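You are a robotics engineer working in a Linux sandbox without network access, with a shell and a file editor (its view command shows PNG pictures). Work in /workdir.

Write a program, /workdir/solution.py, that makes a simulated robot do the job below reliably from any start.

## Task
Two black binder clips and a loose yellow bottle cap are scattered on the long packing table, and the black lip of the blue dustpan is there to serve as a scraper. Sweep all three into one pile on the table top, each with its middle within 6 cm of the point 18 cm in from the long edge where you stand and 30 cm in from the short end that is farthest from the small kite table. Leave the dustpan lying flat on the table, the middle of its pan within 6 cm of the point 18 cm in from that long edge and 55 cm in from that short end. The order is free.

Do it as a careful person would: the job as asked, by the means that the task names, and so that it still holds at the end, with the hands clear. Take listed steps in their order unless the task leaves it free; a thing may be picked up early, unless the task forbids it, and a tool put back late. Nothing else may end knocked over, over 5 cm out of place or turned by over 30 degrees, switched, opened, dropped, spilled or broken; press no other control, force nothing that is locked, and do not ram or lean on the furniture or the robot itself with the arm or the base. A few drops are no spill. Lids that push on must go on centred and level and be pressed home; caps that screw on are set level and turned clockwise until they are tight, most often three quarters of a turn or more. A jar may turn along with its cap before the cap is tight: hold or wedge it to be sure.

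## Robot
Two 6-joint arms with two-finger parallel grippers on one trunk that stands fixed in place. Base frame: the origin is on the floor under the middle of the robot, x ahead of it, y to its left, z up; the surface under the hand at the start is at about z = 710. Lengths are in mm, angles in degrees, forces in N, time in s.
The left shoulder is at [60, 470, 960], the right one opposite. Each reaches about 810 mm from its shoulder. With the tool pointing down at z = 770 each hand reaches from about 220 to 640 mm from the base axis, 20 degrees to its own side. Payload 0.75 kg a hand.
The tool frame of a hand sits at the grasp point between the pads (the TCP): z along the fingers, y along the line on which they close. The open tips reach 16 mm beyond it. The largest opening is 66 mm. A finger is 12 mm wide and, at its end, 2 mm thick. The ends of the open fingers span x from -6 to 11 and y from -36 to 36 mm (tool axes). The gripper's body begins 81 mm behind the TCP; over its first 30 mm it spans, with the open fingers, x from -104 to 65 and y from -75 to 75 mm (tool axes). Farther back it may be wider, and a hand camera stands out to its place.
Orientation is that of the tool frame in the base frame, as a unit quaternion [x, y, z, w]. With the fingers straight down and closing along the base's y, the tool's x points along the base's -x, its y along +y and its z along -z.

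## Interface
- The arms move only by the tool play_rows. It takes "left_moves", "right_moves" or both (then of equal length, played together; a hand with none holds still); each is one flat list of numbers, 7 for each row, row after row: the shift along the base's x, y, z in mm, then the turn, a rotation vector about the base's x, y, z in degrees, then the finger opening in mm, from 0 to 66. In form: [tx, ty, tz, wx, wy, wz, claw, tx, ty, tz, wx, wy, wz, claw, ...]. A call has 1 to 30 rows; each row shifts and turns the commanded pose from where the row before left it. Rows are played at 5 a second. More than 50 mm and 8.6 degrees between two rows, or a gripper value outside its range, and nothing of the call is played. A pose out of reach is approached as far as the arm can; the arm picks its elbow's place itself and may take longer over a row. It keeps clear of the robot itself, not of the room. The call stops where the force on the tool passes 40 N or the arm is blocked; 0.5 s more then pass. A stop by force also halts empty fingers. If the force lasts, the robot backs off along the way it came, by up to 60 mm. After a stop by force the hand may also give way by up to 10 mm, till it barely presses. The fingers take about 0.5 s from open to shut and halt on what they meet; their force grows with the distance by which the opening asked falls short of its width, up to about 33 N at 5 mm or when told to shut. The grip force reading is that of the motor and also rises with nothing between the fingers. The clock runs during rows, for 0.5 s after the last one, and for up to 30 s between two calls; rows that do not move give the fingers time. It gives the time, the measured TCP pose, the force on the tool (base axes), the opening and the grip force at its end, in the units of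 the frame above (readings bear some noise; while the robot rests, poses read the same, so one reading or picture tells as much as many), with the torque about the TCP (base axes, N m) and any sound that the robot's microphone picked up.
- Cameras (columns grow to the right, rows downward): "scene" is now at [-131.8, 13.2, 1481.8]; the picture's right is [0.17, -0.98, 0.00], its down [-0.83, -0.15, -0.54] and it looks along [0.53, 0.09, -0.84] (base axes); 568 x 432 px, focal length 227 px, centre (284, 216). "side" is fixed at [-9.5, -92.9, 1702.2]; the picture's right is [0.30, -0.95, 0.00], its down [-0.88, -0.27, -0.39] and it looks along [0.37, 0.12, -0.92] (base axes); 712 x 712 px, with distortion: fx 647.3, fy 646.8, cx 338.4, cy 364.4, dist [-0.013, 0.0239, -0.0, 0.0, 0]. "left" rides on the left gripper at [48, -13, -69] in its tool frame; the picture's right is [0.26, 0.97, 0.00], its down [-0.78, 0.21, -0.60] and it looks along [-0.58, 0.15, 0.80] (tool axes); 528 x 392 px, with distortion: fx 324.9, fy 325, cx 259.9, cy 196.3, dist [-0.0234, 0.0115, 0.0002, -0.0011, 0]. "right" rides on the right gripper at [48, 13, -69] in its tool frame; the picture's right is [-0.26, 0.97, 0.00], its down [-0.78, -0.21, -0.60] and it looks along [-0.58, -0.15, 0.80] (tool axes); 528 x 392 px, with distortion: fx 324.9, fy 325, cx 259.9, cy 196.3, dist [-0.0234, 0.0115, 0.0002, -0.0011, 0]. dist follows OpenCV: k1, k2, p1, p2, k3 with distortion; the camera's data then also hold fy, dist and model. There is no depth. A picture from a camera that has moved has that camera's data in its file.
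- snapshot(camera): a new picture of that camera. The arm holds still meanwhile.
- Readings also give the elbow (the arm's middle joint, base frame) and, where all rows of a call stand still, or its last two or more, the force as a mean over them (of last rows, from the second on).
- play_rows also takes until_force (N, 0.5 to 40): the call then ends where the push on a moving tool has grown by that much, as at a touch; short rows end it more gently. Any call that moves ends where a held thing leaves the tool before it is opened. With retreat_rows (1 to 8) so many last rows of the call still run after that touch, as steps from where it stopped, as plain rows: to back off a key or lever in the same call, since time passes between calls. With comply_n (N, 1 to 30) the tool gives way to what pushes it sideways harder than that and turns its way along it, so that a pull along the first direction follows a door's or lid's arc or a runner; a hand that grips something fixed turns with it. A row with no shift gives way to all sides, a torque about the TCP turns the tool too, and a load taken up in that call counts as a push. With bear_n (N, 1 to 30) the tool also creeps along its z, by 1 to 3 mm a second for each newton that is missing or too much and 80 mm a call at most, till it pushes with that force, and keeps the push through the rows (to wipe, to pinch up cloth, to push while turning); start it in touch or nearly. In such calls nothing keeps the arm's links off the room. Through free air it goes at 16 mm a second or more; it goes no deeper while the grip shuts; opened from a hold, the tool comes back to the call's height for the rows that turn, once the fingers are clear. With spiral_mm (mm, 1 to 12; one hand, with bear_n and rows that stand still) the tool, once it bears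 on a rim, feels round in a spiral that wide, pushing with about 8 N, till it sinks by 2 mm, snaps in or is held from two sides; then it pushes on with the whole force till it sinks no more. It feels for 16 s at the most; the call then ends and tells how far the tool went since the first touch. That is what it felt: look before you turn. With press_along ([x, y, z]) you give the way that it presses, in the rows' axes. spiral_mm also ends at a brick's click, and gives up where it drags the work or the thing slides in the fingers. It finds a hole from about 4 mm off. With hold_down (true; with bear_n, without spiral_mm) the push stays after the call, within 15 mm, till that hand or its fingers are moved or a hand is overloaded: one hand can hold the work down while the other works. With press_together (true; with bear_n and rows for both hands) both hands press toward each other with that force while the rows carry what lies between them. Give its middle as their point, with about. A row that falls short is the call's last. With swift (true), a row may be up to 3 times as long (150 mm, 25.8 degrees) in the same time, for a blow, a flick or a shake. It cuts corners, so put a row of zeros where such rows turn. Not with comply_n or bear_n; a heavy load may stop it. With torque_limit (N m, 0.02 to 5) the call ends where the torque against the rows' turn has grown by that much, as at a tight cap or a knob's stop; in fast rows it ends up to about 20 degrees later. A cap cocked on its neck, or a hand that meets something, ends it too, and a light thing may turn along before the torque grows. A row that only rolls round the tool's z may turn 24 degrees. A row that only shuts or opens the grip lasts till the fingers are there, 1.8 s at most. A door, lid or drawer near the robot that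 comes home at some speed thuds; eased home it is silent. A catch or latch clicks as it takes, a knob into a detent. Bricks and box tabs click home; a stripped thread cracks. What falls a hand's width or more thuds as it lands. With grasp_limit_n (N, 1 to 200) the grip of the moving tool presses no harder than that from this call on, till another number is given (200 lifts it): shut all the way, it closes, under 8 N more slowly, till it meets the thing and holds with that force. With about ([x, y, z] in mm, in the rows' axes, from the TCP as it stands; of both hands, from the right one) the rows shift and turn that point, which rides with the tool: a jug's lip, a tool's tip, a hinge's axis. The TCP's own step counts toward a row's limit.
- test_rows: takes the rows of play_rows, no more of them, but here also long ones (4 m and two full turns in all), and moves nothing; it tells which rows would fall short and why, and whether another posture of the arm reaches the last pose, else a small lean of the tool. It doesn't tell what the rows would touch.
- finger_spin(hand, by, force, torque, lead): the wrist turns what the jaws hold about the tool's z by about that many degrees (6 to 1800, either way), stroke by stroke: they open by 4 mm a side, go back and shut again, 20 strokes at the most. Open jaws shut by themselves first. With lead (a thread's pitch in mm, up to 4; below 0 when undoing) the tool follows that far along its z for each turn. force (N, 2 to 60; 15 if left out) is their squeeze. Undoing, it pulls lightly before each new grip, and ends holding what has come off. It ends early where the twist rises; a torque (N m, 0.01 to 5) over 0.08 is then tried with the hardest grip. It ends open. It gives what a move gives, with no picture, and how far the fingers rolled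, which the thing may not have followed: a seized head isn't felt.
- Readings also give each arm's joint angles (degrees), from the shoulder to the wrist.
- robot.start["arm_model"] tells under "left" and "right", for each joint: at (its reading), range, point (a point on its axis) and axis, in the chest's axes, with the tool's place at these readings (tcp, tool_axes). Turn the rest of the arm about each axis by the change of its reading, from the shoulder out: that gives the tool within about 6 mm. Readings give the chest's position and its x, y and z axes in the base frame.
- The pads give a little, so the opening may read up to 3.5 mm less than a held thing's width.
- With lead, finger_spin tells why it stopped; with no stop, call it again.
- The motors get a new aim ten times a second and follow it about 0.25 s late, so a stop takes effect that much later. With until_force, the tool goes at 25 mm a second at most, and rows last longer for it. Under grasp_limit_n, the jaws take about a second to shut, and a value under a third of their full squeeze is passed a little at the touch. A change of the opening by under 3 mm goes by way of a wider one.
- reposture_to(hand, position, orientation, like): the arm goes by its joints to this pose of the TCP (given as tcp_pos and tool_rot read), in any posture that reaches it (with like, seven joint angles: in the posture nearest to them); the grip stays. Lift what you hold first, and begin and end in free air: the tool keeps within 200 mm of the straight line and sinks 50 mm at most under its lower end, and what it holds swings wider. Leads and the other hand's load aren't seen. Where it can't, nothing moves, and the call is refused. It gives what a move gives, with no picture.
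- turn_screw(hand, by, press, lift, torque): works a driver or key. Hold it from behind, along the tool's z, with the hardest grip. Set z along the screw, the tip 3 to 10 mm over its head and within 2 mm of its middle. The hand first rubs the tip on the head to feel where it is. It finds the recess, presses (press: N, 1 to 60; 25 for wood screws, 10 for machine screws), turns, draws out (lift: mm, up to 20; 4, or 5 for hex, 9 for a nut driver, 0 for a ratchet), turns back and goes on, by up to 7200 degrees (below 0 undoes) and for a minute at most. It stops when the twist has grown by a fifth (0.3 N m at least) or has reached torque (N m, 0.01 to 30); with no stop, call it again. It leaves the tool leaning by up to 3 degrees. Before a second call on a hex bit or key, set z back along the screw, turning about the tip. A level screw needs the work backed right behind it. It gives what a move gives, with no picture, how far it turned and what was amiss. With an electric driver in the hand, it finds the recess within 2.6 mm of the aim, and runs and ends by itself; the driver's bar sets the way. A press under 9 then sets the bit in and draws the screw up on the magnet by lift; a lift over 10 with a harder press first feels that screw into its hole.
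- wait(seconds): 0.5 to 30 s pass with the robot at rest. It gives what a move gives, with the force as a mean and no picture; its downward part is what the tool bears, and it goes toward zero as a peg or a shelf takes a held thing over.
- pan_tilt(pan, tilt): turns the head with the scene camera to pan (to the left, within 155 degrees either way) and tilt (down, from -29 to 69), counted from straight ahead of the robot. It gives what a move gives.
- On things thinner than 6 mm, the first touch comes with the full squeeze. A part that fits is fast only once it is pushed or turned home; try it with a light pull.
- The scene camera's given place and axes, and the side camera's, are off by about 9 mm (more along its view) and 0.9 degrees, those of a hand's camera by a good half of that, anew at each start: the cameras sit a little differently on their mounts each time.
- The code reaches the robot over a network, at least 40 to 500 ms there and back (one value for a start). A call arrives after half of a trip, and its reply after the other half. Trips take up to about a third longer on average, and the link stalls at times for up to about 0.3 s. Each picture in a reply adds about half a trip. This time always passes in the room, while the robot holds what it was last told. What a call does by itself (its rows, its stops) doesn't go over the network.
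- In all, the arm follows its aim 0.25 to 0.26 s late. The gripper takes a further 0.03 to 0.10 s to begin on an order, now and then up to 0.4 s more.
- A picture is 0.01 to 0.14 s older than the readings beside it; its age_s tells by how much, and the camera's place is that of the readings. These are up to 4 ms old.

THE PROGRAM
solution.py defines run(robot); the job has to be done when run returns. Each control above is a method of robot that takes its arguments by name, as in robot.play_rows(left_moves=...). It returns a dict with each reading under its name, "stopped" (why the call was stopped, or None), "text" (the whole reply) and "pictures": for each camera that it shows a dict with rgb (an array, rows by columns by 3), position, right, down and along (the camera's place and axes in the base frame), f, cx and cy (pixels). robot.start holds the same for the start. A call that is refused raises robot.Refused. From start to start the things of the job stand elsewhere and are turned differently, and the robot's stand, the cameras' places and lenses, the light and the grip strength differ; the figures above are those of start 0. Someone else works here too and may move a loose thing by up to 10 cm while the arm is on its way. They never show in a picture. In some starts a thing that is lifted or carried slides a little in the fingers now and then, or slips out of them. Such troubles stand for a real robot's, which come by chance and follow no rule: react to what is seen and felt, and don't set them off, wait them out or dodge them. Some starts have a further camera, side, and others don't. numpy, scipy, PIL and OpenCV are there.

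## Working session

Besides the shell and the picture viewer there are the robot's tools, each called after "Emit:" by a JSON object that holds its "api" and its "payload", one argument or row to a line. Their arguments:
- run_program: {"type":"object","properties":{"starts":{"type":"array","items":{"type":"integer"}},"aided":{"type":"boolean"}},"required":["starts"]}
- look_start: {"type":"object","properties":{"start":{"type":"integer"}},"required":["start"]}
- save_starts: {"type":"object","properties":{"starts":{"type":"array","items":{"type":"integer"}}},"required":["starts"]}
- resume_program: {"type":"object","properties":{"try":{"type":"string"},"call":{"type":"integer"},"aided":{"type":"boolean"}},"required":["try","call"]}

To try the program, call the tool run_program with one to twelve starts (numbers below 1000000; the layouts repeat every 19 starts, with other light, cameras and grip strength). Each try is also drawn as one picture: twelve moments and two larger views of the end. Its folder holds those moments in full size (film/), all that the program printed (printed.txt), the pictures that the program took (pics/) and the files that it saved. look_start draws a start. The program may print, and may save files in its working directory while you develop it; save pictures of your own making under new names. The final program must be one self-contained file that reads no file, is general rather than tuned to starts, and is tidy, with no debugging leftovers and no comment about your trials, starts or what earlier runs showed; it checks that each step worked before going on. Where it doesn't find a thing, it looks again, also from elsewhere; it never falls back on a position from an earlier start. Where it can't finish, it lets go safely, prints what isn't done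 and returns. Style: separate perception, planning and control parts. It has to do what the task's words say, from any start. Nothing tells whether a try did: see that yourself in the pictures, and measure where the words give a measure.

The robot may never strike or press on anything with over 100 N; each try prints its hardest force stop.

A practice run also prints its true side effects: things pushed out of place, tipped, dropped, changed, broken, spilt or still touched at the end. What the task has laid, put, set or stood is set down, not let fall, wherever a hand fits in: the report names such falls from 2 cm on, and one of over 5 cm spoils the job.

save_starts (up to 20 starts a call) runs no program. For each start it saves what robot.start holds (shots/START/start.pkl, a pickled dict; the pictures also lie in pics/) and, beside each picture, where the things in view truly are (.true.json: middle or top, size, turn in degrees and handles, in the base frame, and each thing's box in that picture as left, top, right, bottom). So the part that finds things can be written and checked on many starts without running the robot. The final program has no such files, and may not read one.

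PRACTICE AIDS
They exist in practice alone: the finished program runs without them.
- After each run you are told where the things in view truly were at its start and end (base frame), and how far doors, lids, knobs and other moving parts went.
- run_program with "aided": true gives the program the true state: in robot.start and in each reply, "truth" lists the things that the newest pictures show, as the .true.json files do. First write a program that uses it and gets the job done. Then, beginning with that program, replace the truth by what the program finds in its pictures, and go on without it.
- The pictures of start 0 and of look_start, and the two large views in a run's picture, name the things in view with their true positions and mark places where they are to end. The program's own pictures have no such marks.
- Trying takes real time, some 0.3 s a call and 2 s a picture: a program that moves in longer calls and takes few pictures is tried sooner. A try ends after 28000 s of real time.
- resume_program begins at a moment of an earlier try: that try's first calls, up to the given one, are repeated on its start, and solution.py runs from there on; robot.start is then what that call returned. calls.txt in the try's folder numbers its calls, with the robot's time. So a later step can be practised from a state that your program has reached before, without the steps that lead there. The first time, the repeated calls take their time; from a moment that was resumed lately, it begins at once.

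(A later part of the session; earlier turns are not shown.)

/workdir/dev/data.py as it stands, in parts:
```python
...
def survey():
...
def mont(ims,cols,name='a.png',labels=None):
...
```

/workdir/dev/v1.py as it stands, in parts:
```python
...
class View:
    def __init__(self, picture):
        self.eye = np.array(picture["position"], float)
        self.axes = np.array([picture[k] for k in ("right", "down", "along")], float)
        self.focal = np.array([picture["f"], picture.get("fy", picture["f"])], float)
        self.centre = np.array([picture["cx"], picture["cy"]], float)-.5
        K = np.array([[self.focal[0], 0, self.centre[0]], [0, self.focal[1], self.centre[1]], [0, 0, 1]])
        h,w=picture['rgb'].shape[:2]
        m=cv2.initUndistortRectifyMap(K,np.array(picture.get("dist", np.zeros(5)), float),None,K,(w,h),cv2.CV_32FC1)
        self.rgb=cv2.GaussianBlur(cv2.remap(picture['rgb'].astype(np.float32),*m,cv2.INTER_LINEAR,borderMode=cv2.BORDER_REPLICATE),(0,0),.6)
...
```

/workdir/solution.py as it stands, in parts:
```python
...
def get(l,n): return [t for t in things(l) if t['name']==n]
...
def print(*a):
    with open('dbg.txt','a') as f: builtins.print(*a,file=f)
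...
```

```bash
cd /workdir; cat > src/00_head.py <<'E'
"""Sweep two binder clips and a bottle cap into a pile with a dustpan's lip.

The dustpan is pinched at the root of its handle. That pinch acts as a hinge:
in the air the pan hangs lip down with its handle resting against the hand, and
on the table the lip bears only the pan's own weight. The lip either pushes a
thing ahead of the pan or draws it back toward the hand. Where one arm cannot
reach, it lays the pan down for the other.

Parts: geometry, perception, planning, control, and the job that joins them.
Lengths are in mm and angles in degrees, in the base frame unless noted.
"""
import copy
import itertools
from dataclasses import dataclass

import cv2
import numpy as np
from scipy import ndimage
from scipy.optimize import least_squares
from scipy.spatial.transform import Rotation

# =============================================================================
# Geometry
# =============================================================================

# The task: places are (in from the long edge, in from the short end).
TABLE_Z = 710.0
PILE_PLACE = (180.0, 300.0)
PAN_PLACE = (180.0, 550.0)
LITTER = ("cap", "clip", "clip")
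LITTER_Z = TABLE_Z + 8.0

# The robot.
HANDS = ("left", "right")
SIDE = {"left": 1.0, "right": -1.0}
OTHER = {"left": "right", "right": "left"}
SHOULDER = {hand: np.array([60.0, 470.0 * SIDE[hand], 960.0]) for hand in HANDS}
UPPER_ARM, FOREARM, WRIST_TO_TCP = 306.0, 300.0, 200.0
PLATE_FRONT, PLATE_BACK, PLATE_HALF_WIDTH = 169.3, -233.6, 580.5
PLATE_TOP, PLATE_BOTTOM = 850.5, 810.0
TOOL_DOWN = np.diag([-1.0, 1.0, -1.0])
OPEN = 66.0
OPEN_FINGER = np.array([[-2.3, 33, 16.7], [7.9, 33, 16.7], [-8.3, 33, -15],
                        [14.8, 33, -15], [-8.3, 46, -15], [14.8, 46, -15]])

# The dustpan, in its own frame: the origin is the middle of the lip's edge and
# x runs from the handle to the lip.
PAN_HALF_WIDTH, PAN_DEPTH, PAN_HEIGHT, PAN_LENGTH = 121.5, 215.5, 48.0, 341.0
LIP_DEPTH = 45.0
PAN_MIDDLE = np.array([-118.0, 0.0, 0.0])
GRIP = np.array([-234.0, 0.0, 41.0])


def wrap(angle):
    return (angle + 180.0) % 360.0 - 180.0


def length(vectors):
    return np.linalg.norm(vectors, axis=-1)


def bearing(vectors):
    return np.degrees(np.arctan2(vectors[..., 1], vectors[..., 0]))


def heading(angle):
    """Unit vectors in the table's plane."""
    angle = np.radians(angle)
    return np.stack([np.cos(angle), np.sin(angle)], axis=-1)


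def at_height(xy, z):
    xy = np.asarray(xy, float)
    z = np.broadcast_to(z, xy.shape[:-1])
    return np.concatenate([xy, z[..., None]], axis=-1)


def turn(axis, angle):
    """Rotation matrices about "x", "y" or "z"."""
    k = "xyz".index(axis)
    i, j = (k + 1) % 3, (k + 2) % 3
    angle = np.radians(angle)
    matrix = np.zeros(np.shape(angle) + (3, 3))
    matrix[..., k, k] = 1.0
    matrix[..., i, i] = matrix[..., j, j] = np.cos(angle)
    matrix[..., j, i] = np.sin(angle)
    matrix[..., i, j] = -np.sin(angle)
    return matrix


def from_rotvec(vector):
    return Rotation.from_rotvec(np.array(vector, float), degrees=True).as_matrix()


def to_rotvec(matrix):
    return Rotation.from_matrix(matrix).as_rotvec(degrees=True)


@dataclass
class Pose:
    """A rigid pose, or an array of them."""
    pos: np.ndarray
    rot: np.ndarray

    def __getitem__(self, index):
        return Pose(self.pos[index], self.rot[index])

    def point(self, local):
        return self.pos + self.rot @ np.asarray(local, float)

    def points(self, local):
        return self.pos[..., None, :] + local @ np.swapaxes(self.rot, -1, -2)

    def nudged(self, shift, rotvec, pivot):
        """This pose turned about a point and then shifted."""
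        rot = from_rotvec(rotvec)
        return Pose(pivot + shift + rot @ (self.pos - pivot), rot @ self.rot)

    @property
    def yaw(self):
        """Where the lip points, both for the pan and for a tool that holds it."""
        return wrap(bearing(self.rot[..., 1]) - 90.0)


def pan_pose(lip, yaw, pitch=0.0, lift=0.0):
    return Pose(at_height(lip, TABLE_Z + lift), turn("z", yaw) @ turn("y", pitch))


@dataclass
class Table:
    """The table's near corner on the robot's left, away from the kite table."""
    corner: np.ndarray
    yaw: float

    def place(self, from_edge, from_end):
        return self.corner + from_edge * heading(self.yaw) + from_end * heading(self.yaw - 90)

    def from_edge(self, xy):
        return (xy - self.corner) @ heading(self.yaw)

    def from_end(self, xy):
        return (xy - self.corner) @ heading(self.yaw - 90)

    def inset(self, xy):
        return np.minimum(self.from_edge(xy), self.from_end(xy))


E
cat > src/10_perception.py <<'E'
# =============================================================================
# Perception
# =============================================================================

MAP_CELL = 2.0
MAP_ORIGIN = np.array([60.0, -760.0])
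MAP_XY = MAP_ORIGIN + MAP_CELL * np.moveaxis(np.indices((400, 720)), 0, -1)


class View:
    """An undistorted picture with its camera's pose and its colour features."""

    def __init__(self, picture):
        axes = np.array([picture[key] for key in ("right", "down", "along")], float)
        self.camera = Pose(np.array(picture["position"], float), axes.T)
        self.focal = np.array([picture["f"], picture.get("fy", picture["f"])], float)
        self.centre = np.array([picture["cx"], picture["cy"]], float) - 0.5
        rgb = np.asarray(picture["rgb"], np.float32)
        lens = np.diag([*self.focal, 1.0])
        lens[:2, 2] = self.centre
        dist = np.array(picture.get("dist", np.zeros(5)), float)
        maps = cv2.initUndistortRectifyMap(lens, dist, None, lens, rgb.shape[1::-1], cv2.CV_32FC1)
        rgb = cv2.remap(rgb, *maps, cv2.INTER_LINEAR, borderMode=cv2.BORDER_REPLICATE)
        red, green, blue = cv2.split(cv2.GaussianBlur(rgb, (0, 0), 0.6))

        warmth = (red - blue) / (red + blue + 20)
        tint = (green - red) / (green + red + 20)
        wood = (warmth > 0.22) & (np.abs(tint + 0.13) < 0.08) & (red > 90)

        def of_wood(feature, usual):
            return float(np.median(feature[wood])) if wood.any() else usual

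        # These three are 1 on the bare table; greenness is 0 there.
        self.light = red / of_wood(red, 185.0)
        self.chroma = (red - blue) / of_wood(red - blue, 95.0)
        self.warmth = warmth / of_wood(warmth, 0.32)
        self.greenness = tint - of_wood(tint, -0.13)
        self.blue = (warmth < -0.09) & (blue - red > 18)

    def seen_from(self, camera):
        view = copy.copy(self)
        view.camera = camera
        return view

    def nudged(self, error):
        return self.seen_from(self.camera.nudged(error[:3], error[3:6], self.camera.pos))

    def project(self, points):
        local = (points - self.camera.pos) @ self.camera.rot
        return local[..., :2] / np.maximum(local[..., 2:], 1.0) * self.focal + self.centre

    def ground(self, pixels, z=TABLE_Z):
        """Where the rays through pixels meet a level plane."""
        rays = at_height((pixels - self.centre) / self.focal, 1.0) @ self.camera.rot.T
        reach = (z - self.camera.pos[2]) / np.minimum(rays[..., 2:], -1e-3)
        return self.camera.pos[:2] + rays[..., :2] * reach

    def sample(self, feature, points):
        """A feature's values at a grid of points; 0 outside the picture."""
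        pixels = self.project(points).astype(np.float32)
        return cv2.remap(feature.astype(np.float32), pixels, None, cv2.INTER_LINEAR)

    def top_view(self, feature, z=TABLE_Z):
        return self.sample(feature, at_height(MAP_XY, z))

    def shows(self, pixels):
        size = np.array(self.light.shape[::-1])
        return np.all((pixels > 3) & (pixels < size - 4), axis=-1)


def robust_fit(residuals, spread, scales, starts=None):
    """Fit corrections of a known spread about zero, ignoring ever finer outliers."""
    spread = np.array(spread, float)

    def weighted(x, scale):
        error = residuals(x) / scale
        return np.r_[np.sign(error) * np.sqrt(np.log1p(error ** 2)), x / spread]

    x = np.zeros(len(spread))
    if starts is not None:
        x = min(np.array(starts, float), key=lambda s: np.sum(weighted(s, scales[0]) ** 2))
    for scale in scales:
        x = x + spread * least_squares(lambda step: weighted(x + spread * step, scale),
                                       np.zeros(len(x)), ftol=1e-4, max_nfev=30).x
    return x


def largest_region(mask):
    labels, count = ndimage.label(mask)
    if not count:
        return mask
    return labels == 1 + np.argmax(np.bincount(labels.ravel())[1:])


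def zero_crossings(feature, where):
    """Subpixel (column, row) places within a mask where a feature changes sign."""
    found = []
    for dx, dy in ((1, 0), (0, 1)):
        there = feature[dy:, dx:]
        window = np.s_[:there.shape[0], :there.shape[1]]
        rows, cols = np.nonzero((feature[window] * there < 0) & where[window])
        share = feature[rows, cols] / (feature[rows, cols] - there[rows, cols])
        found.append(np.c_[cols + dx * share, rows + dy * share])
    return np.vstack(found)


def thinned(points, count=200):
    return points[::max(1, len(points) // count)]


def outline_distance(pixels, shapes):
    """Signed distance to the outline of several convex shapes, given by their corners."""
    distance = np.full(len(pixels), np.inf)
    for corners in shapes:
        hull = corners[cv2.convexHull(corners.astype(np.float32), returnPoints=False)[:, 0]]
        sides = np.roll(hull, -1, axis=0) - hull
        normals = sides[:, ::-1] * [1, -1] / (length(sides)[:, None] + 1e-9)
        distance = np.minimum(distance, (pixels @ normals.T - (hull * normals).sum(1)).max(1))
    return distance


# ----------------------------------------------------------------- cameras ---

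def calibrate_head(view):
    """The scene camera's true pose, from the edges of the robot's own plate."""
    rim = [(PLATE_FRONT, y, 0) for y in np.linspace(-330, 330, 40)]
    for side in (-1, 1):
        rim += [(PLATE_BACK, side * y, 180) for y in np.linspace(90, 520, 20)]
        rim += [(x, side * PLATE_HALF_WIDTH, side * 90) for x in np.linspace(-220, 160, 30)]
    places, outward = np.array(rim)[:, :2], heading(np.array(rim)[:, 2])
    error = np.zeros(6)
    for search, scales in ((45, (12, 3)), (8, (1,))):
        steps = np.arange(-search, search, 0.5)
        probes = at_height(places[:, None] + outward[:, None] * steps[:, None], PLATE_TOP)
        guess = view.nudged(error)
        rise = ndimage.gaussian_filter1d(guess.sample(view.light, probes), 4, order=1)
        pixels = guess.project(probes[np.arange(len(probes)), rise.argmax(1)])
        good = (rise.max(1) > 0.01) & view.shows(pixels)

        def residuals(x):
            offsets = view.nudged(x).ground(pixels, PLATE_TOP) - places
            return (offsets * outward).sum(1)[good]

        error = robust_fit(residuals, [6, 6, 10, 0.7, 0.7, 0.7], scales, [error])
    return view.nudged(error).camera


def mount_error(view, tool):
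    """How far a hand camera sits from its given place (tool axes), from its open fingers."""
    fingers = [tool.points(OPEN_FINGER * [1, side, 1]) for side in (-1, 1)]
    dark = ~view.blue & (view.chroma < 0.5) & (view.light < 0.62)
    dark = ndimage.binary_opening(dark, np.ones((5, 5)))
    pixels = zero_crossings(ndimage.gaussian_filter(dark * 1.0, 1) - 0.5, np.ones_like(dark))
    tips = view.project(np.array([finger[:2].mean(0) for finger in fingers]))
    pixels = thinned(pixels[length(pixels[:, None] - tips).min(1) < 65])

    def residuals(shift):
        return outline_distance(pixels, [view.project(f - tool.rot @ shift) for f in fingers])

    starts = list(itertools.product(np.arange(-10, 11, 2.5), repeat=3))
    return robust_fit(residuals, [2, 2, 2], (4, 1), starts)


# ------------------------------------------------------------------- table ---

def table_top(view):
    """The table's surface in the top view, shaded parts included."""
    wood = (view.chroma > 0.5) | ((view.warmth > 1.0) & (view.chroma > 0.28))
    return largest_region(ndimage.binary_opening(view.top_view(wood) > 0.5, iterations=2))


def short_end_points(view):
    """Points of the top view where the lit table top ends on the left."""
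    wood = view.top_view((view.chroma > 0.45) & (view.light > 0.68)) > 0.5
    wood = largest_region(ndimage.binary_opening(wood, iterations=2))
    rows = np.flatnonzero(wood.any(1))
    cols = wood.shape[1] - 1 - wood[rows, ::-1].argmax(1)
    points = MAP_XY[rows, cols] + [0, MAP_CELL / 2]
    return points[view.shows(view.project(at_height(points, TABLE_Z)))]


def long_edge_points(view):
    """Points of the top view where the table top ends toward the robot."""
    wood = table_top(view)
    cols = np.flatnonzero(wood.any(0))
    points = MAP_XY[wood[:, cols].argmax(0), cols] - [MAP_CELL / 2, 0]
    return points[view.shows(view.project(at_height(points, TABLE_Z)))]


def straight_part(points, direction):
    """Most of the points that lie on one line running roughly in a direction."""
    best = points[:0]
    for angle in direction + np.arange(-12, 12.1, 0.5):
        across = points @ heading(angle + 90)
        together = np.abs(across[:, None] - across) < 3.0
        if len(points) and together.sum(1).max() > len(best):
            best = points[together[together.sum(1).argmax()]]
    return best


def find_short_end(scene):
    """A table whose short end is right and whose long edge is yet to be found, or None."""
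    points = straight_part(short_end_points(scene), 0.0)
    if len(points) < 50:
        return None
    slope, offset = np.polyfit(points[:, 0], points[:, 1], 1)
    return Table(np.array([0.0, offset]), float(np.degrees(np.arctan(slope))))


def register(view, table, landmarks, edge_known):
    """Correct a hand camera's view by the table's edges and by litter placed before.

    Returns the view and the table, or None where too little is seen to do so.
    """
    def pixels_of(points, z):
        return view.project(at_height(np.reshape(points, (-1, 2)), z))

    edge = straight_part(long_edge_points(view), 90.0)
    if len(edge) < 50:
        return None
    end = short_end_points(view)
    end = straight_part(end[np.abs(table.from_end(end)) < 70], 0.0)
    edge_pixels = thinned(pixels_of(edge, TABLE_Z), 12)
    end_pixels = thinned(pixels_of(end if len(end) > 40 else [], TABLE_Z), 6)
    pairs = [(seen.xy, mark.xy) for seen in find_litter(view) for mark in landmarks
             if seen.kind == mark.kind and length(seen.xy - mark.xy) < 90]
    seen_pixels = pixels_of([seen for seen, _ in pairs], LITTER_Z)
    marks = np.reshape([mark for _, mark in pairs], (-1, 2))

    def residuals(x):
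        guess = view.nudged(x)
        return np.r_[table.from_edge(guess.ground(edge_pixels)) - x[6],
                     table.from_end(guess.ground(end_pixels)),
                     np.repeat(guess.ground(seen_pixels, LITTER_Z) - marks, 4)]

    start = np.r_[np.zeros(6), 0.0 if edge_known else np.median(table.from_edge(edge))]
    spread = [6, 6, 6, 3, 3, 3, 0.1 if edge_known else 1000.0]
    x = robust_fit(residuals, spread, (25, 8, 3), [start])
    view = view.nudged(x)
    if not edge_known and not np.any(length(view.ground(seen_pixels, LITTER_Z) - marks) < 8):
        return None
    return view, Table(table.place(x[6], 0.0), table.yaw)


# ------------------------------------------------------------------ litter ---

@dataclass
class Sighting:
    kind: str
    xy: np.ndarray
    strength: float


def small_regions(mask, smallest, widest):
    """Index arrays of the top view's regions with at least an area and at most a width."""
    labels, _ = ndimage.label(mask, np.ones((3, 3)))
    for number, box in enumerate(ndimage.find_objects(labels), start=1):
        region = labels[box] == number
        if max(region.shape) * MAP_CELL <= widest:
            rows, cols = np.nonzero(ndimage.binary_opening(region, iterations=2))
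            if len(rows) * MAP_CELL ** 2 >= smallest:
                yield rows + box[0].start, cols + box[1].start


def find_litter(view, table=None):
    """The cap and the clips that stand free in a view, the surest first."""
    light, chroma, warmth, greenness = (
        view.top_view(f, LITTER_Z) for f in (view.light, view.chroma, view.warmth, view.greenness))
    around = ndimage.uniform_filter(1.0 * ((chroma > 0.5) & (greenness > -0.045)), 45)

    def on_table(cells):
        return around[cells].mean() > 0.4 and (
            table is None or table.inset(MAP_XY[cells].mean(0)) > -10)

    caps, clips = [], []
    for cells in small_regions((greenness > 0.055) & (warmth > 0.6) & (light > 0.35), 350, 80):
        if on_table(cells):
            caps.append(Sighting("cap", MAP_XY[cells].mean(0), greenness[cells].sum()))
    for cells in small_regions((chroma < 0.42) & (warmth < 0.8), 330, 130):
        blackness = 1 - np.percentile(light[cells], 10)
        if blackness > 0.55 and on_table(cells):
            clips += [Sighting("clip", xy, blackness) for xy in clip_middles(MAP_XY[cells], view)]
    caps.sort(key=lambda seen: -seen.strength)
    clips.sort(key=lambda seen: -seen.strength)
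    return caps[:1] + clips[:2]


def clip_middles(points, view):
    """The middle of a black patch, or two middles if it is too large for one clip."""
    middle = points.mean(0)
    slant = length(middle - view.camera.pos[:2]) / (view.camera.pos[2] - LITTER_Z)
    if len(points) * MAP_CELL ** 2 < 1150 + 300 * slant:
        return [middle]
    along = (points - middle) @ np.linalg.svd(points - middle, full_matrices=False)[2][0]
    return [points[along < 0].mean(0), points[along >= 0].mean(0)]


def find_clutter(scene, table, litter, pan):
    """Top-view mask of whatever else lies on the table, clear film included."""
    warmth = ndimage.gaussian_filter(scene.top_view(scene.warmth), 2)
    greenness = ndimage.gaussian_filter(scene.top_view(scene.greenness), 2)
    clutter = (warmth < 0.87) | (np.abs(greenness) > 0.04)
    plate_edge = scene.ground(scene.project(np.array([PLATE_FRONT, 0.0, PLATE_TOP])))
    clutter &= (table.inset(MAP_XY) > 16) & (MAP_XY[..., 0] > plate_edge[0] + 16)
    for xy in litter:
        clutter &= length(MAP_XY - xy) > 42
    pixels = scene.project(at_height(MAP_XY[clutter], TABLE_Z))
    clutter[clutter] = outline_distance(pixels, pan_shapes(scene, pan)) > 4
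    return ndimage.binary_opening(clutter, iterations=5)


# ----------------------------------------------------------------- dustpan ---

def pan_solids():
    """Convex parts of the dustpan: its tray, its two side walls and its handle."""
    wall = np.array([[-PAN_DEPTH, PAN_HALF_WIDTH, PAN_HEIGHT], [-PAN_DEPTH, PAN_HALF_WIDTH - 1.5, 0],
                     [-1, PAN_HALF_WIDTH, 0], [-164, PAN_HALF_WIDTH, PAN_HEIGHT - 2]])
    walls = [wall, wall * [1, -1, 1]]
    circle = heading(np.arange(0, 360, 45))
    handle = [np.c_[np.full(8, x), radius * circle + [0, z]] for x, radius, z in
              ((-PAN_DEPTH, 12.6, 39.2), (-325.5, 11.5, 50.3), (-PAN_LENGTH, 4.0, 50.3))]
    return [np.vstack([w[:3] for w in walls]), *walls, np.vstack(handle)]


PAN_SOLIDS = pan_solids()


def pan_shapes(view, pan):
    return [view.project(pan.points(solid)) for solid in PAN_SOLIDS]


def pan_outline(view, blue):
    """Pixels where a blue region borders on the table."""
    return thinned(zero_crossings(view.chroma - 0.27, ndimage.binary_dilation(blue, iterations=2)))


def match_outline(view, blue, pan_at, spread, scales, starts=None):
    """Fit pan_at(x) to a blue region. Returns x and the share of the outline that agrees."""
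    outline = pan_outline(view, blue)
    inside = thinned(np.argwhere(blue)[:, ::-1], 60)

    def residuals(x):
        distance = outline_distance(np.vstack([outline, inside]), pan_shapes(view, pan_at(x)))
        return np.r_[distance[:len(outline)], np.maximum(distance[len(outline):], 0)]

    if len(outline) < 25:
        return np.zeros(len(spread)), 0.0
    x = robust_fit(residuals, spread, scales, starts)
    return x, float(np.mean(np.abs(residuals(x)[:len(outline)]) < scales[-1] * 1.5))


def blue_on_table(scene):
    """The largest blue region over the table's near part."""
    xy = scene.ground(np.moveaxis(np.indices(scene.blue.shape)[::-1], 0, -1))
    near = np.all((xy > MAP_XY[0, 0]) & (xy < MAP_XY[-1, -1]), axis=-1)
    return largest_region(scene.blue & near)


def find_pan(scene):
    """The pose of the dustpan lying flat on the table, or None."""
    blue = blue_on_table(scene)
    if blue.sum() < 150:
        return None
    middle = scene.ground(np.argwhere(blue).mean(0)[::-1], TABLE_Z + 20)
    best, best_share = None, 0.6
    for yaw in range(0, 360, 30):
        def pan_at(x):
            return pan_pose(middle + x[:2] + 145 * heading(yaw + x[2]), wrap(yaw + x[2]))

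        x, share = match_outline(scene, blue, pan_at, [40, 40, 20], (5, 0.7))
        if share > best_share:
            best, best_share = pan_at(x), share
    return best


def tool_over_pan(view, tool, pan):
    """The true pose of an open hand, read as `tool`, that looks down on the pan; or None."""
    shift = tool.rot @ mount_error(view, tool)
    view = view.seen_from(Pose(view.camera.pos + shift, view.camera.rot))

    def pan_at(x):
        return pan.nudged(-x[:3], -x[3:], tool.pos + x[:3])

    blue = ndimage.binary_opening(view.blue, iterations=2)
    x, share = match_outline(view, blue, pan_at, [3, 3, 3, 1.5, 1.5, 1.5], (20, 5, 1.2))
    return tool.nudged(x[:3], x[3:], tool.pos) if share > 0.6 else None


E
cat > dev/build.sh <<'E'
#!/bin/bash
# build.sh [dev]: join the parts; with "dev", add the logging wrapper
cd /workdir; cat src/[0-9]*.py > dev/sol.py; cp dev/sol.py solution.py
[ "$1" = dev ] && cat dev/wrap.py >> solution.py
exit 0
E
chmod +x dev/build.sh; cat src/[0-9]*.py > dev/sol.py; cd dev; cat > tp.py <<'E'
from sol import *
from data import *
import time
np.set_printoptions(suppress=True,precision=1,linewidth=200)
S=survey(); ims=[]
def tool(l,h): return Pose(np.array(l[h+'_tcp_pos']),Rotation.from_quat(l[h+'_tool_rot']).as_matrix())
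for k,D in S.items():
    t0=time.time(); v=View(D['scene_ahead']); v=v.seen_from(calibrate_head(v)); tb=find_short_end(v); L=find_litter(v,tb); t1=time.time()
    T=D['scene_ahead']['truth']; tr=[np.array(t['centre'][:2]) for t in T if t['name'] in('lid','binder clip')]
    pan=find_pan(v); tp=[t for t in T if t['name']=='dustpan'][0]; t2=time.time()
    out=[]
    for n in('left_park','right_peek'):
        r=register(View(D[n]),tb,L,False)
        out.append(None if r is None else ((r[1].place(180,300)-[D['xe']+180,D['ye']-300]).round(),[s.kind[1]+'%d'%min(length(s.xy-t) for t in tr) for s in find_litter(*r)]))
    t3=time.time()
    tl=tool(D['right_pre']['reading'],'right'); tt=tool_over_pan(View(D['right_pre']),tl,pan); t4=time.time()
    print(k,'%.1f'%tb.yaw,[s.kind[1]+'%d'%min(length(s.xy-t) for t in tr) for s in L],*out,'pan',pan.point([-171.5,0,0])[:2]-tp['centre'][:2],'%.1f'%wrap(pan.yaw-tp['yaw']),'tool',*([tt.pos-tl.pos,to_rotvec(tt.rot@tl.rot.T)] if tt else []))
    c=find_clutter(v,Table(np.array([D['xe'],D['ye']]),0),[s.xy for s in L],pan)
    o=np.dstack([v.top_view(D['scene_ahead']['rgb'][...,i]) for i in range(3)]).astype(np.uint8); o[c^ndimage.binary_erosion(c)]=(0,255,0); ims.append(o[::-1,::-1][:330,30:600])
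print(np.diff([t0,t1,t2,t3,t4])*1000)
mont(ims[:12],3,labels=list(S))
E
python3 tp.py | tr -d "'"
```

```text
95 0.1 [a2, l16, l12] (array([ 5., -5.]), [a2, l16]) (array([ 5., -5.]), [a1, l17]) pan [-0.8  1.5] -0.1 tool [ 1.1  1.5 -0.8] [-2.5 -1.1  7.5]
96 0.2 [a1, l13] (array([ 9., -4.]), [a1, l14, l14]) (array([ 6., -4.]), [a1, l14, l14]) pan [-0.4  3.9] -0.2 tool [1.6 1.7 0.2] [-1.7  1.2  3.6]
97 0.1 [a2, l11, l13] (array([ 7., -6.]), [a1, l12]) (array([ 2., -6.]), [a1, l12, l12]) pan [-0.6  0.7] 0.0 tool [-1.3  0.3  1.1] [-0.3  1.8 -2.9]
98 0.1 [a1, l10, l11] (array([ 5., -5.]), [a1, l10]) (array([ 6., -5.]), [a1, l12, l11]) pan [0.1 1.6] -0.2 tool [ 3.3 -2.  -1.3] [-2.3 -2.6  3. ]
99 0.4 [a2, l11, l14] (array([ 8., -5.]), [a0, l15]) (array([ 6., -5.]), [a0, l11, l13]) pan [-0.2  2.4] -0.6 tool [  3.9   1.9 -18.5] [-4.2 -3.1  2.5]
100 0.2 [a1, l15, l11] (array([ 4., -6.]), [a1, l14]) (array([ 4., -6.]), [a1, l14]) pan [-1.1  1.3] -0.4 tool [-0.8  1.5 -0.6] [-2.4  0.8 -0.7]
101 0.1 [a2, l11, l10] (array([ 5., -5.]), [a1, l11]) (array([ 5., -5.]), [a2, l16]) pan [-1.8  1.8] 0.5 tool [ 1.5 -0.9  1.1] [-2.6 -0.1 -1. ]
102 0.2 [a2, l10, l16] (array([ 8., -6.]), [a2, l15, l10]) (array([ 7., -6.]), [a2, l11]) pan [-0.5  0.7] -0.2 tool [-2.1  0.1 -0.1] [-0.7  1.3 -3.9]
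103 0.2 [a2, l13, l10] (array([ 6., -4.]), [a1, l10]) (array([ 3., -4.]), [a2, l11]) pan [-0.4  2.2] -0.5 tool [-1.7  0.5  1.3] [ 2.1  1.9 -3.5]
104 0.1 [a2, l13, l13] (array([ 5., -5.]), [a2, l13, l14]) (array([ 3., -5.]), [a0, l13, l13]) pan [-0.9  1.5] -0.4 tool [-1.5  4.1  1.3] [ 4.  -0.9 -6.2]
105 0.1 [a2, l13, l12] (array([ 8., -5.]), [a0, l14, l12]) (array([ 4., -5.]), [a1, l13, l12]) pan [0.3 2.3] -0.1 tool [-2.4  3.2  0.8] [1.7 1.1 3. ]
106 0.2 [a2, l13] (array([ 4., -4.]), [a1, l18, l12]) (array([ 4., -4.]), [a1, l13]) pan [0.2 2.4] 0.1 tool [-1.1  3.9  1.1] [1.7 0.8 0.3]
107 0.1 [a1, l14] (array([ 4., -5.]), [a1, l19, l14]) (array([ 5., -5.]), [a0, l14, l14]) pan [0.2 2.1] -0.6 tool [1.4 1.1 1.7] [-2.   2.   4.3]
108 0.3 [a2, l12, l15] (array([ 5., -5.]), [a1, l14]) (array([ 7., -5.]), [a1, l19]) pan [0.4 2. ] 0.5 tool [ 1.3 -0.1  1.9] [-4.   1.  -0.1]
109 0.4 [a3, l15, l13] (array([ 6., -3.]), [a2, l16]) (array([ 3., -3.]), [a2, l15]) pan [1.3 3.4] 0.6 tool [1.1 0.  0.7] [-0.5  2.4 -0.3]
110 0.1 [a1, l12, l13] (array([ 2., -6.]), [a0, l13]) (array([ 2., -6.]), [a1, l12]) pan [-2.1  2.9] -0.3 tool [-2.1  2.8  0.9] [ 0.8  2.  -0.2]
111 0.3 [a2, l10] (array([10., -6.]), [a2, l11]) (array([ 6., -6.]), [a1, l12]) pan [-1.6  3.2] -0.2 tool [-2.   3.8  0.7] [ 0.7  0.4 -3.9]
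112 0.3 [l11] (array([28., -6.]), [a8, l14, l11]) (array([33., -6.]), [a3, l11]) pan [-1.   1.3] 0.1 tool [-2.3  3.4 -0.2] [0.4 0.5 1. ]
113 0.2 [a2, l15] (array([ 5., -5.]), [a1, l16]) (array([ 4., -5.]), [a1, l16, l14]) pan [-1.   1.6] -0.1 tool [ 9.1  8.1 -4.2] [-0.2 -2.7  2.2]
[ 79.2 435.8 283.7 135. ]
```

View /workdir/pics/a.png

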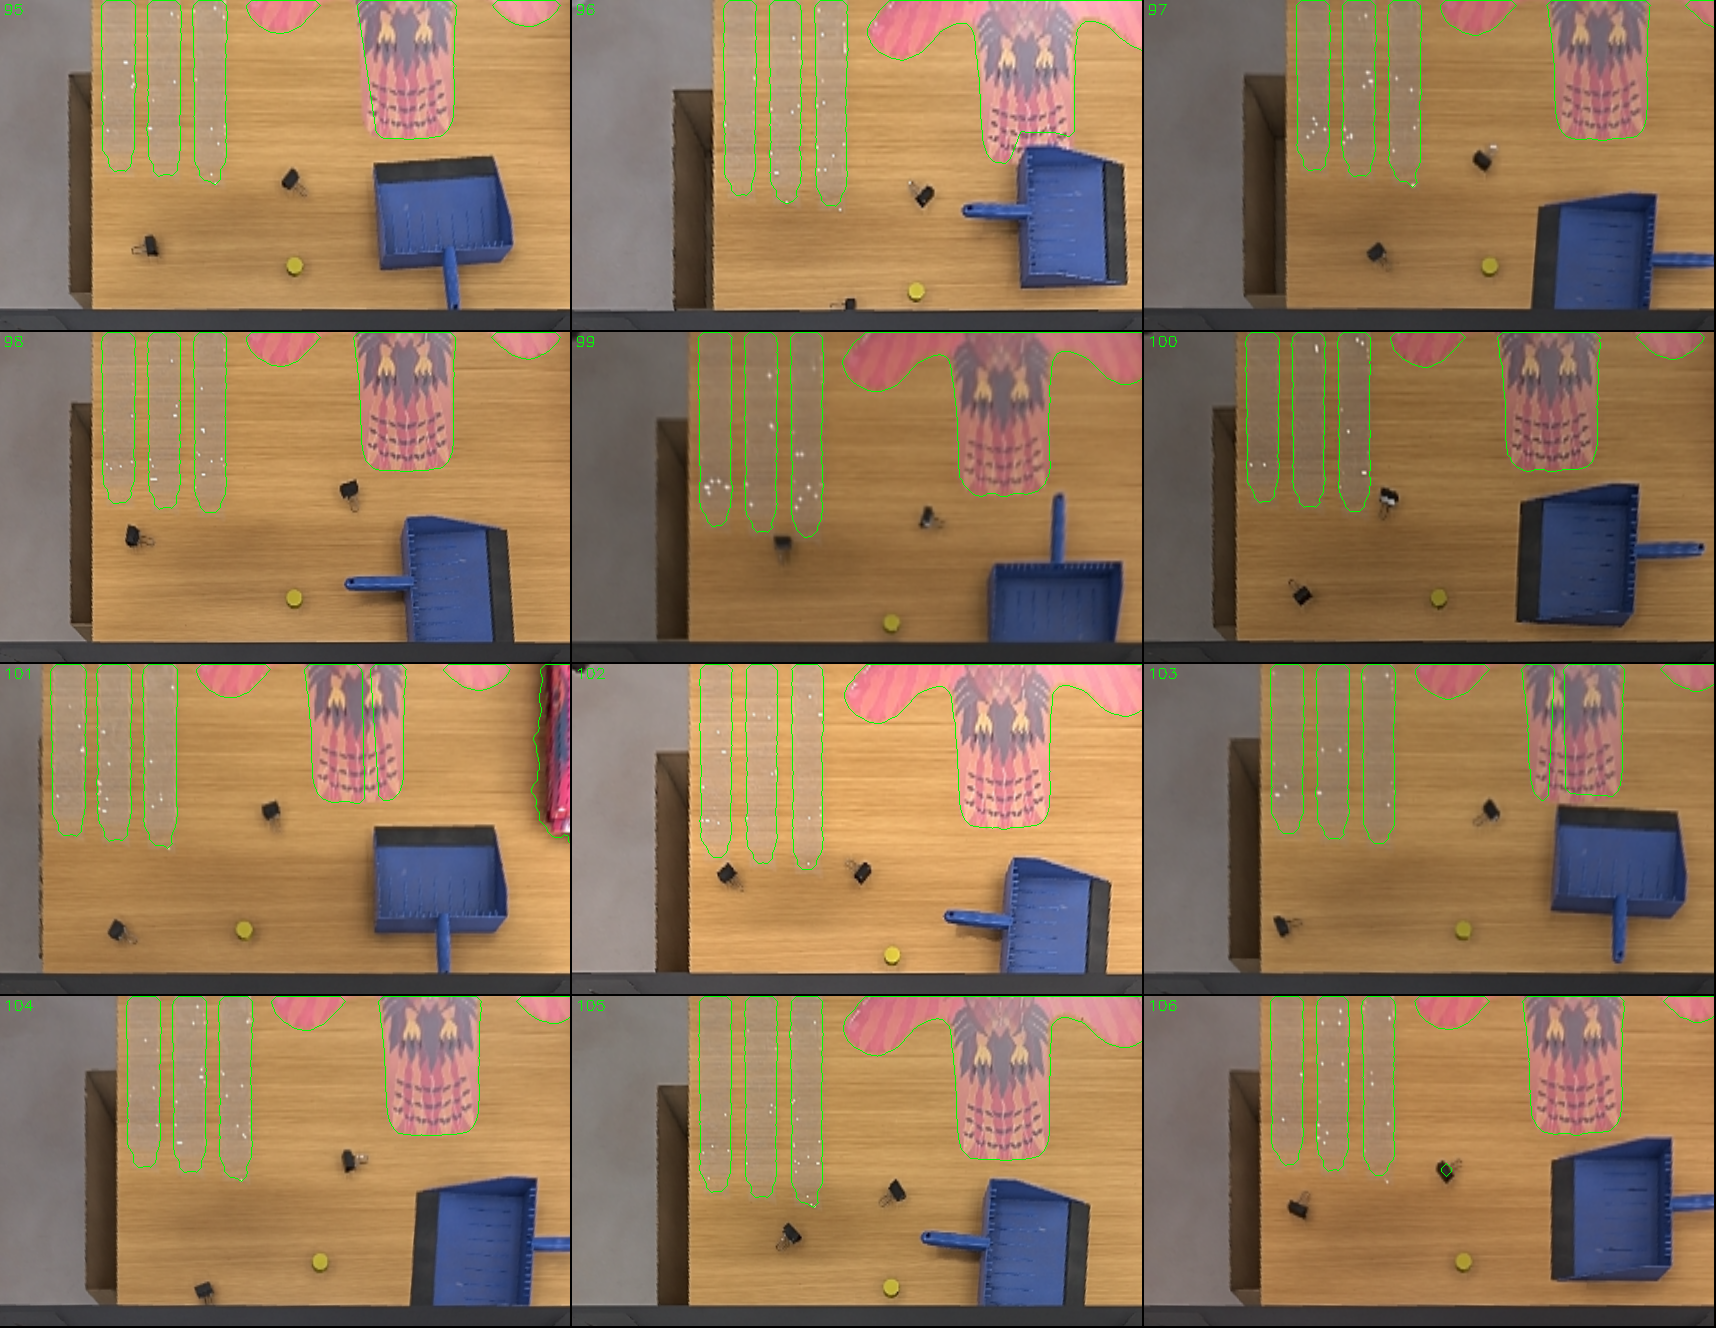

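```bash
cd /workdir/dev; cat > t.py <<'E'
from sol import *
from data import *
np.set_printoptions(suppress=True,precision=1,linewidth=200)
S=survey(); ims=[]
def tool(l,h): return Pose(np.array(l[h+'_tcp_pos']),Rotation.from_quat(l[h+'_tool_rot']).as_matrix())
for k,D in S.items():
    v=View(D['scene_ahead']); v=v.seen_from(calibrate_head(v)); T=D['scene_ahead']['truth']
    tb=Table(np.array([D['xe']+5,D['ye']-5]),0); L=find_litter(v,tb)
    w=View(D['right_peek']); w2,_=register(w,tb,L,True); tp=[t for t in T if t['name']=='dustpan'][0]
    pan=pan_pose(np.array(tp['centre'][:2])+171.5*heading(tp['yaw']),tp['yaw'])
    tl=tool(D['right_pre']['reading'],'right'); pv=View(D['right_pre']); tt=tool_over_pan(pv,tl,pan)
    st=[]
    for u in (v,w2,register(View(D['left_park']),tb,L,True)[0]):
      light, chroma, warmth=(u.top_view(f, LITTER_Z) for f in (u.light, u.chroma, u.warmth)); st.append('|')
      for c in small_regions((chroma < 0.5) & (warmth < 0.9), 150, 130):
        xy=MAP_XY[c].mean(0); d=min(length(xy-t['centre'][:2]) for t in T if t['name']=='binder clip')
        b=1-np.percentile(light[c],10)
        if d<25 or (b>.4 and tb.inset(xy)>0): st.append('%s%d/%.2f'%('' if d<25 else 'X',len(c[0])*4,b))
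    print(k,int(tp['yaw']),to_rotvec(w2.camera.rot@w.camera.rot.T),to_rotvec(tt.rot@tl.rot.T),*st)
    if k in(99,113):
        sh=tl.rot@mount_error(pv,tl); print(sh); u=pv.seen_from(Pose(pv.camera.pos+sh,pv.camera.rot)); o=D['right_pre']['rgb'].copy()
        fs=[u.project(tl.points(OPEN_FINGER*[1,s,1])) for s in(-1,1)]
        u=u.seen_from(u.camera.nudged(tt.pos-tl.pos,to_rotvec(tt.rot@tl.rot.T),tl.pos))
        for c in pan_shapes(u,pan)+fs: cv2.polylines(o,[cv2.convexHull(c.astype(np.int32))],True,(0,255,0))
        for p in pan_outline(u,ndimage.binary_opening(u.blue, iterations=2)): cv2.circle(o,tuple(p.astype(int)),1,(255,0,0))
        ims.append(o)
mont(ims,2)
print(S[112]['left_park']['rgb'][60,110:175:3].T)
print(S[112]['left_park']['rgb'][260,145:210:3].T)
E
python3 t.py
```

```text
95 4 [-0.7 -1.3  5.5] [-2.5 -1.1  7.6] | 656/0.77 716/0.75 X324/0.49 X264/0.64 | 872/0.79 | 792/0.78
96 -88 [-2.3  1.6  3.1] [-1.8  1.2  3.9] | 592/0.78 | 760/0.80 652/0.75 | 1092/0.68 1132/0.82
97 86 [-0.5  1.3 -2. ] [-0.3  1.7 -2.9] | 972/0.77 448/0.77 X324/0.62 X188/0.48 | 1148/0.82 744/0.84 | 792/0.75
98 -86 [-4.1 -2.   1.2] [-2.3 -2.6  3.2] | 820/0.80 760/0.78 X376/0.54 X404/0.63 | 1132/0.83 856/0.78 | 668/0.72
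99 -179 [-4.5 -4.2 -0.6] [-4.2 -3.1  3.1] | 888/0.77 612/0.71 X660/0.40 | 1284/0.82 868/0.74 | 744/0.78
[-3.8  1.8 17.8]
100 88 [-2.3 -0.3 -1.9] [-2.5  0.8 -0.3] | 488/0.81 824/0.77 X340/0.52 X192/0.66 | 840/0.85 | 872/0.81
101 0 [-3.1 -1.5 -2.9] [-2.6 -0.1 -1.5] | 1012/0.75 724/0.77 X268/0.50 X192/0.64 | 1388/0.81 | 712/0.67
102 -93 [ 1.6  4.6 -1. ] [-0.7  1.2 -3.8] | 812/0.79 588/0.79 X260/0.53 X188/0.41 | 1152/0.81 | 776/0.73 1056/0.83
103 -3 [ 0.4  2.1 -1.4] [ 2.1  1.8 -3. ] | 628/0.76 X696/0.43 648/0.79 X160/0.48 X236/0.63 | 1184/0.85 | 720/0.74
104 87 [ 5.   3.5 -2.3] [ 4.  -0.9 -5.8] | 924/0.75 624/0.74 X640/0.44 X1092/0.64 | 1012/0.89 828/0.78 | 740/0.71 764/0.78
105 -93 [3.7 2.5 5.1] [1.5 1.3 3.3] | 888/0.80 768/0.80 X444/0.60 | 724/0.76 652/0.73 | 916/0.79 1052/0.79
106 90 [2.5 2.5 1.8] [1.7 0.8 0.3] | 460/0.77 420/0.74 X200/0.48 | 1092/0.78 | 668/0.72 848/0.78
107 91 [-2.6 -1.8  2.8] [-2.   1.9  4.8] | 616/0.80 384/0.77 X292/0.47 X328/0.67 | 888/0.81 712/0.78 | 864/0.76 808/0.84
108 89 [-4.9 -2.1 -2.6] [-4.   1.  -0.6] | 436/0.75 492/0.76 X192/0.47 | 744/0.86 | 800/0.81
109 2 [-2.2  1.4  0.2] [-0.5  2.4 -0.8] | 532/0.74 648/0.74 | 932/0.80 | 892/0.68
110 1 [1.4 1.8 0.8] [0.8 2.  0.1] | 692/0.77 732/0.79 X348/0.51 | 1116/0.83 | 788/0.75
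111 90 [-0.2  0.4 -3.8] [ 0.7  0.4 -3.6] | 644/0.80 X232/0.49 | 1192/0.86 | 680/0.73
112 90 [1.  3.2 2.6] [0.4 0.5 1. ] | 680/0.77 372/0.77 | 1224/0.82 | 736/0.70 X920/0.80
113 -177 [ 0.8 -2.   2.4] [-0.2 -2.8  2.3] | 752/0.75 440/0.78 X164/0.48 X288/0.62 | 780/0.81 720/0.77 | 760/0.76
[-6.5 -7.  11.7]
[[ 39  39  40  42  40  41  42  41  42  42  44  62  67  70  69  68  73  80  86  97 159 185]
 [ 31  32  32  33  32  33  34  33  34  33  34  45  48  50  50  47  50  56  61  69 120 141]
 [ 26  25  26  26  26  27  26  26  27  27  26  26  25  28  28  25  26  30  34  39  76  89]]
[[ 89  82  42  44  44  44  44  44  45  47  66  69  73  76  85  94 117 160 168 167 168 166]
 [ 88  79  34  34  35  35  35  36  35  37  47  50  53  54  60  67  85 121 125 125 125 123]
 [ 90  80  28  27  28  27  27  27  28  28  29  28  30  31  34  38  50  74  76  75  75  73]]
```

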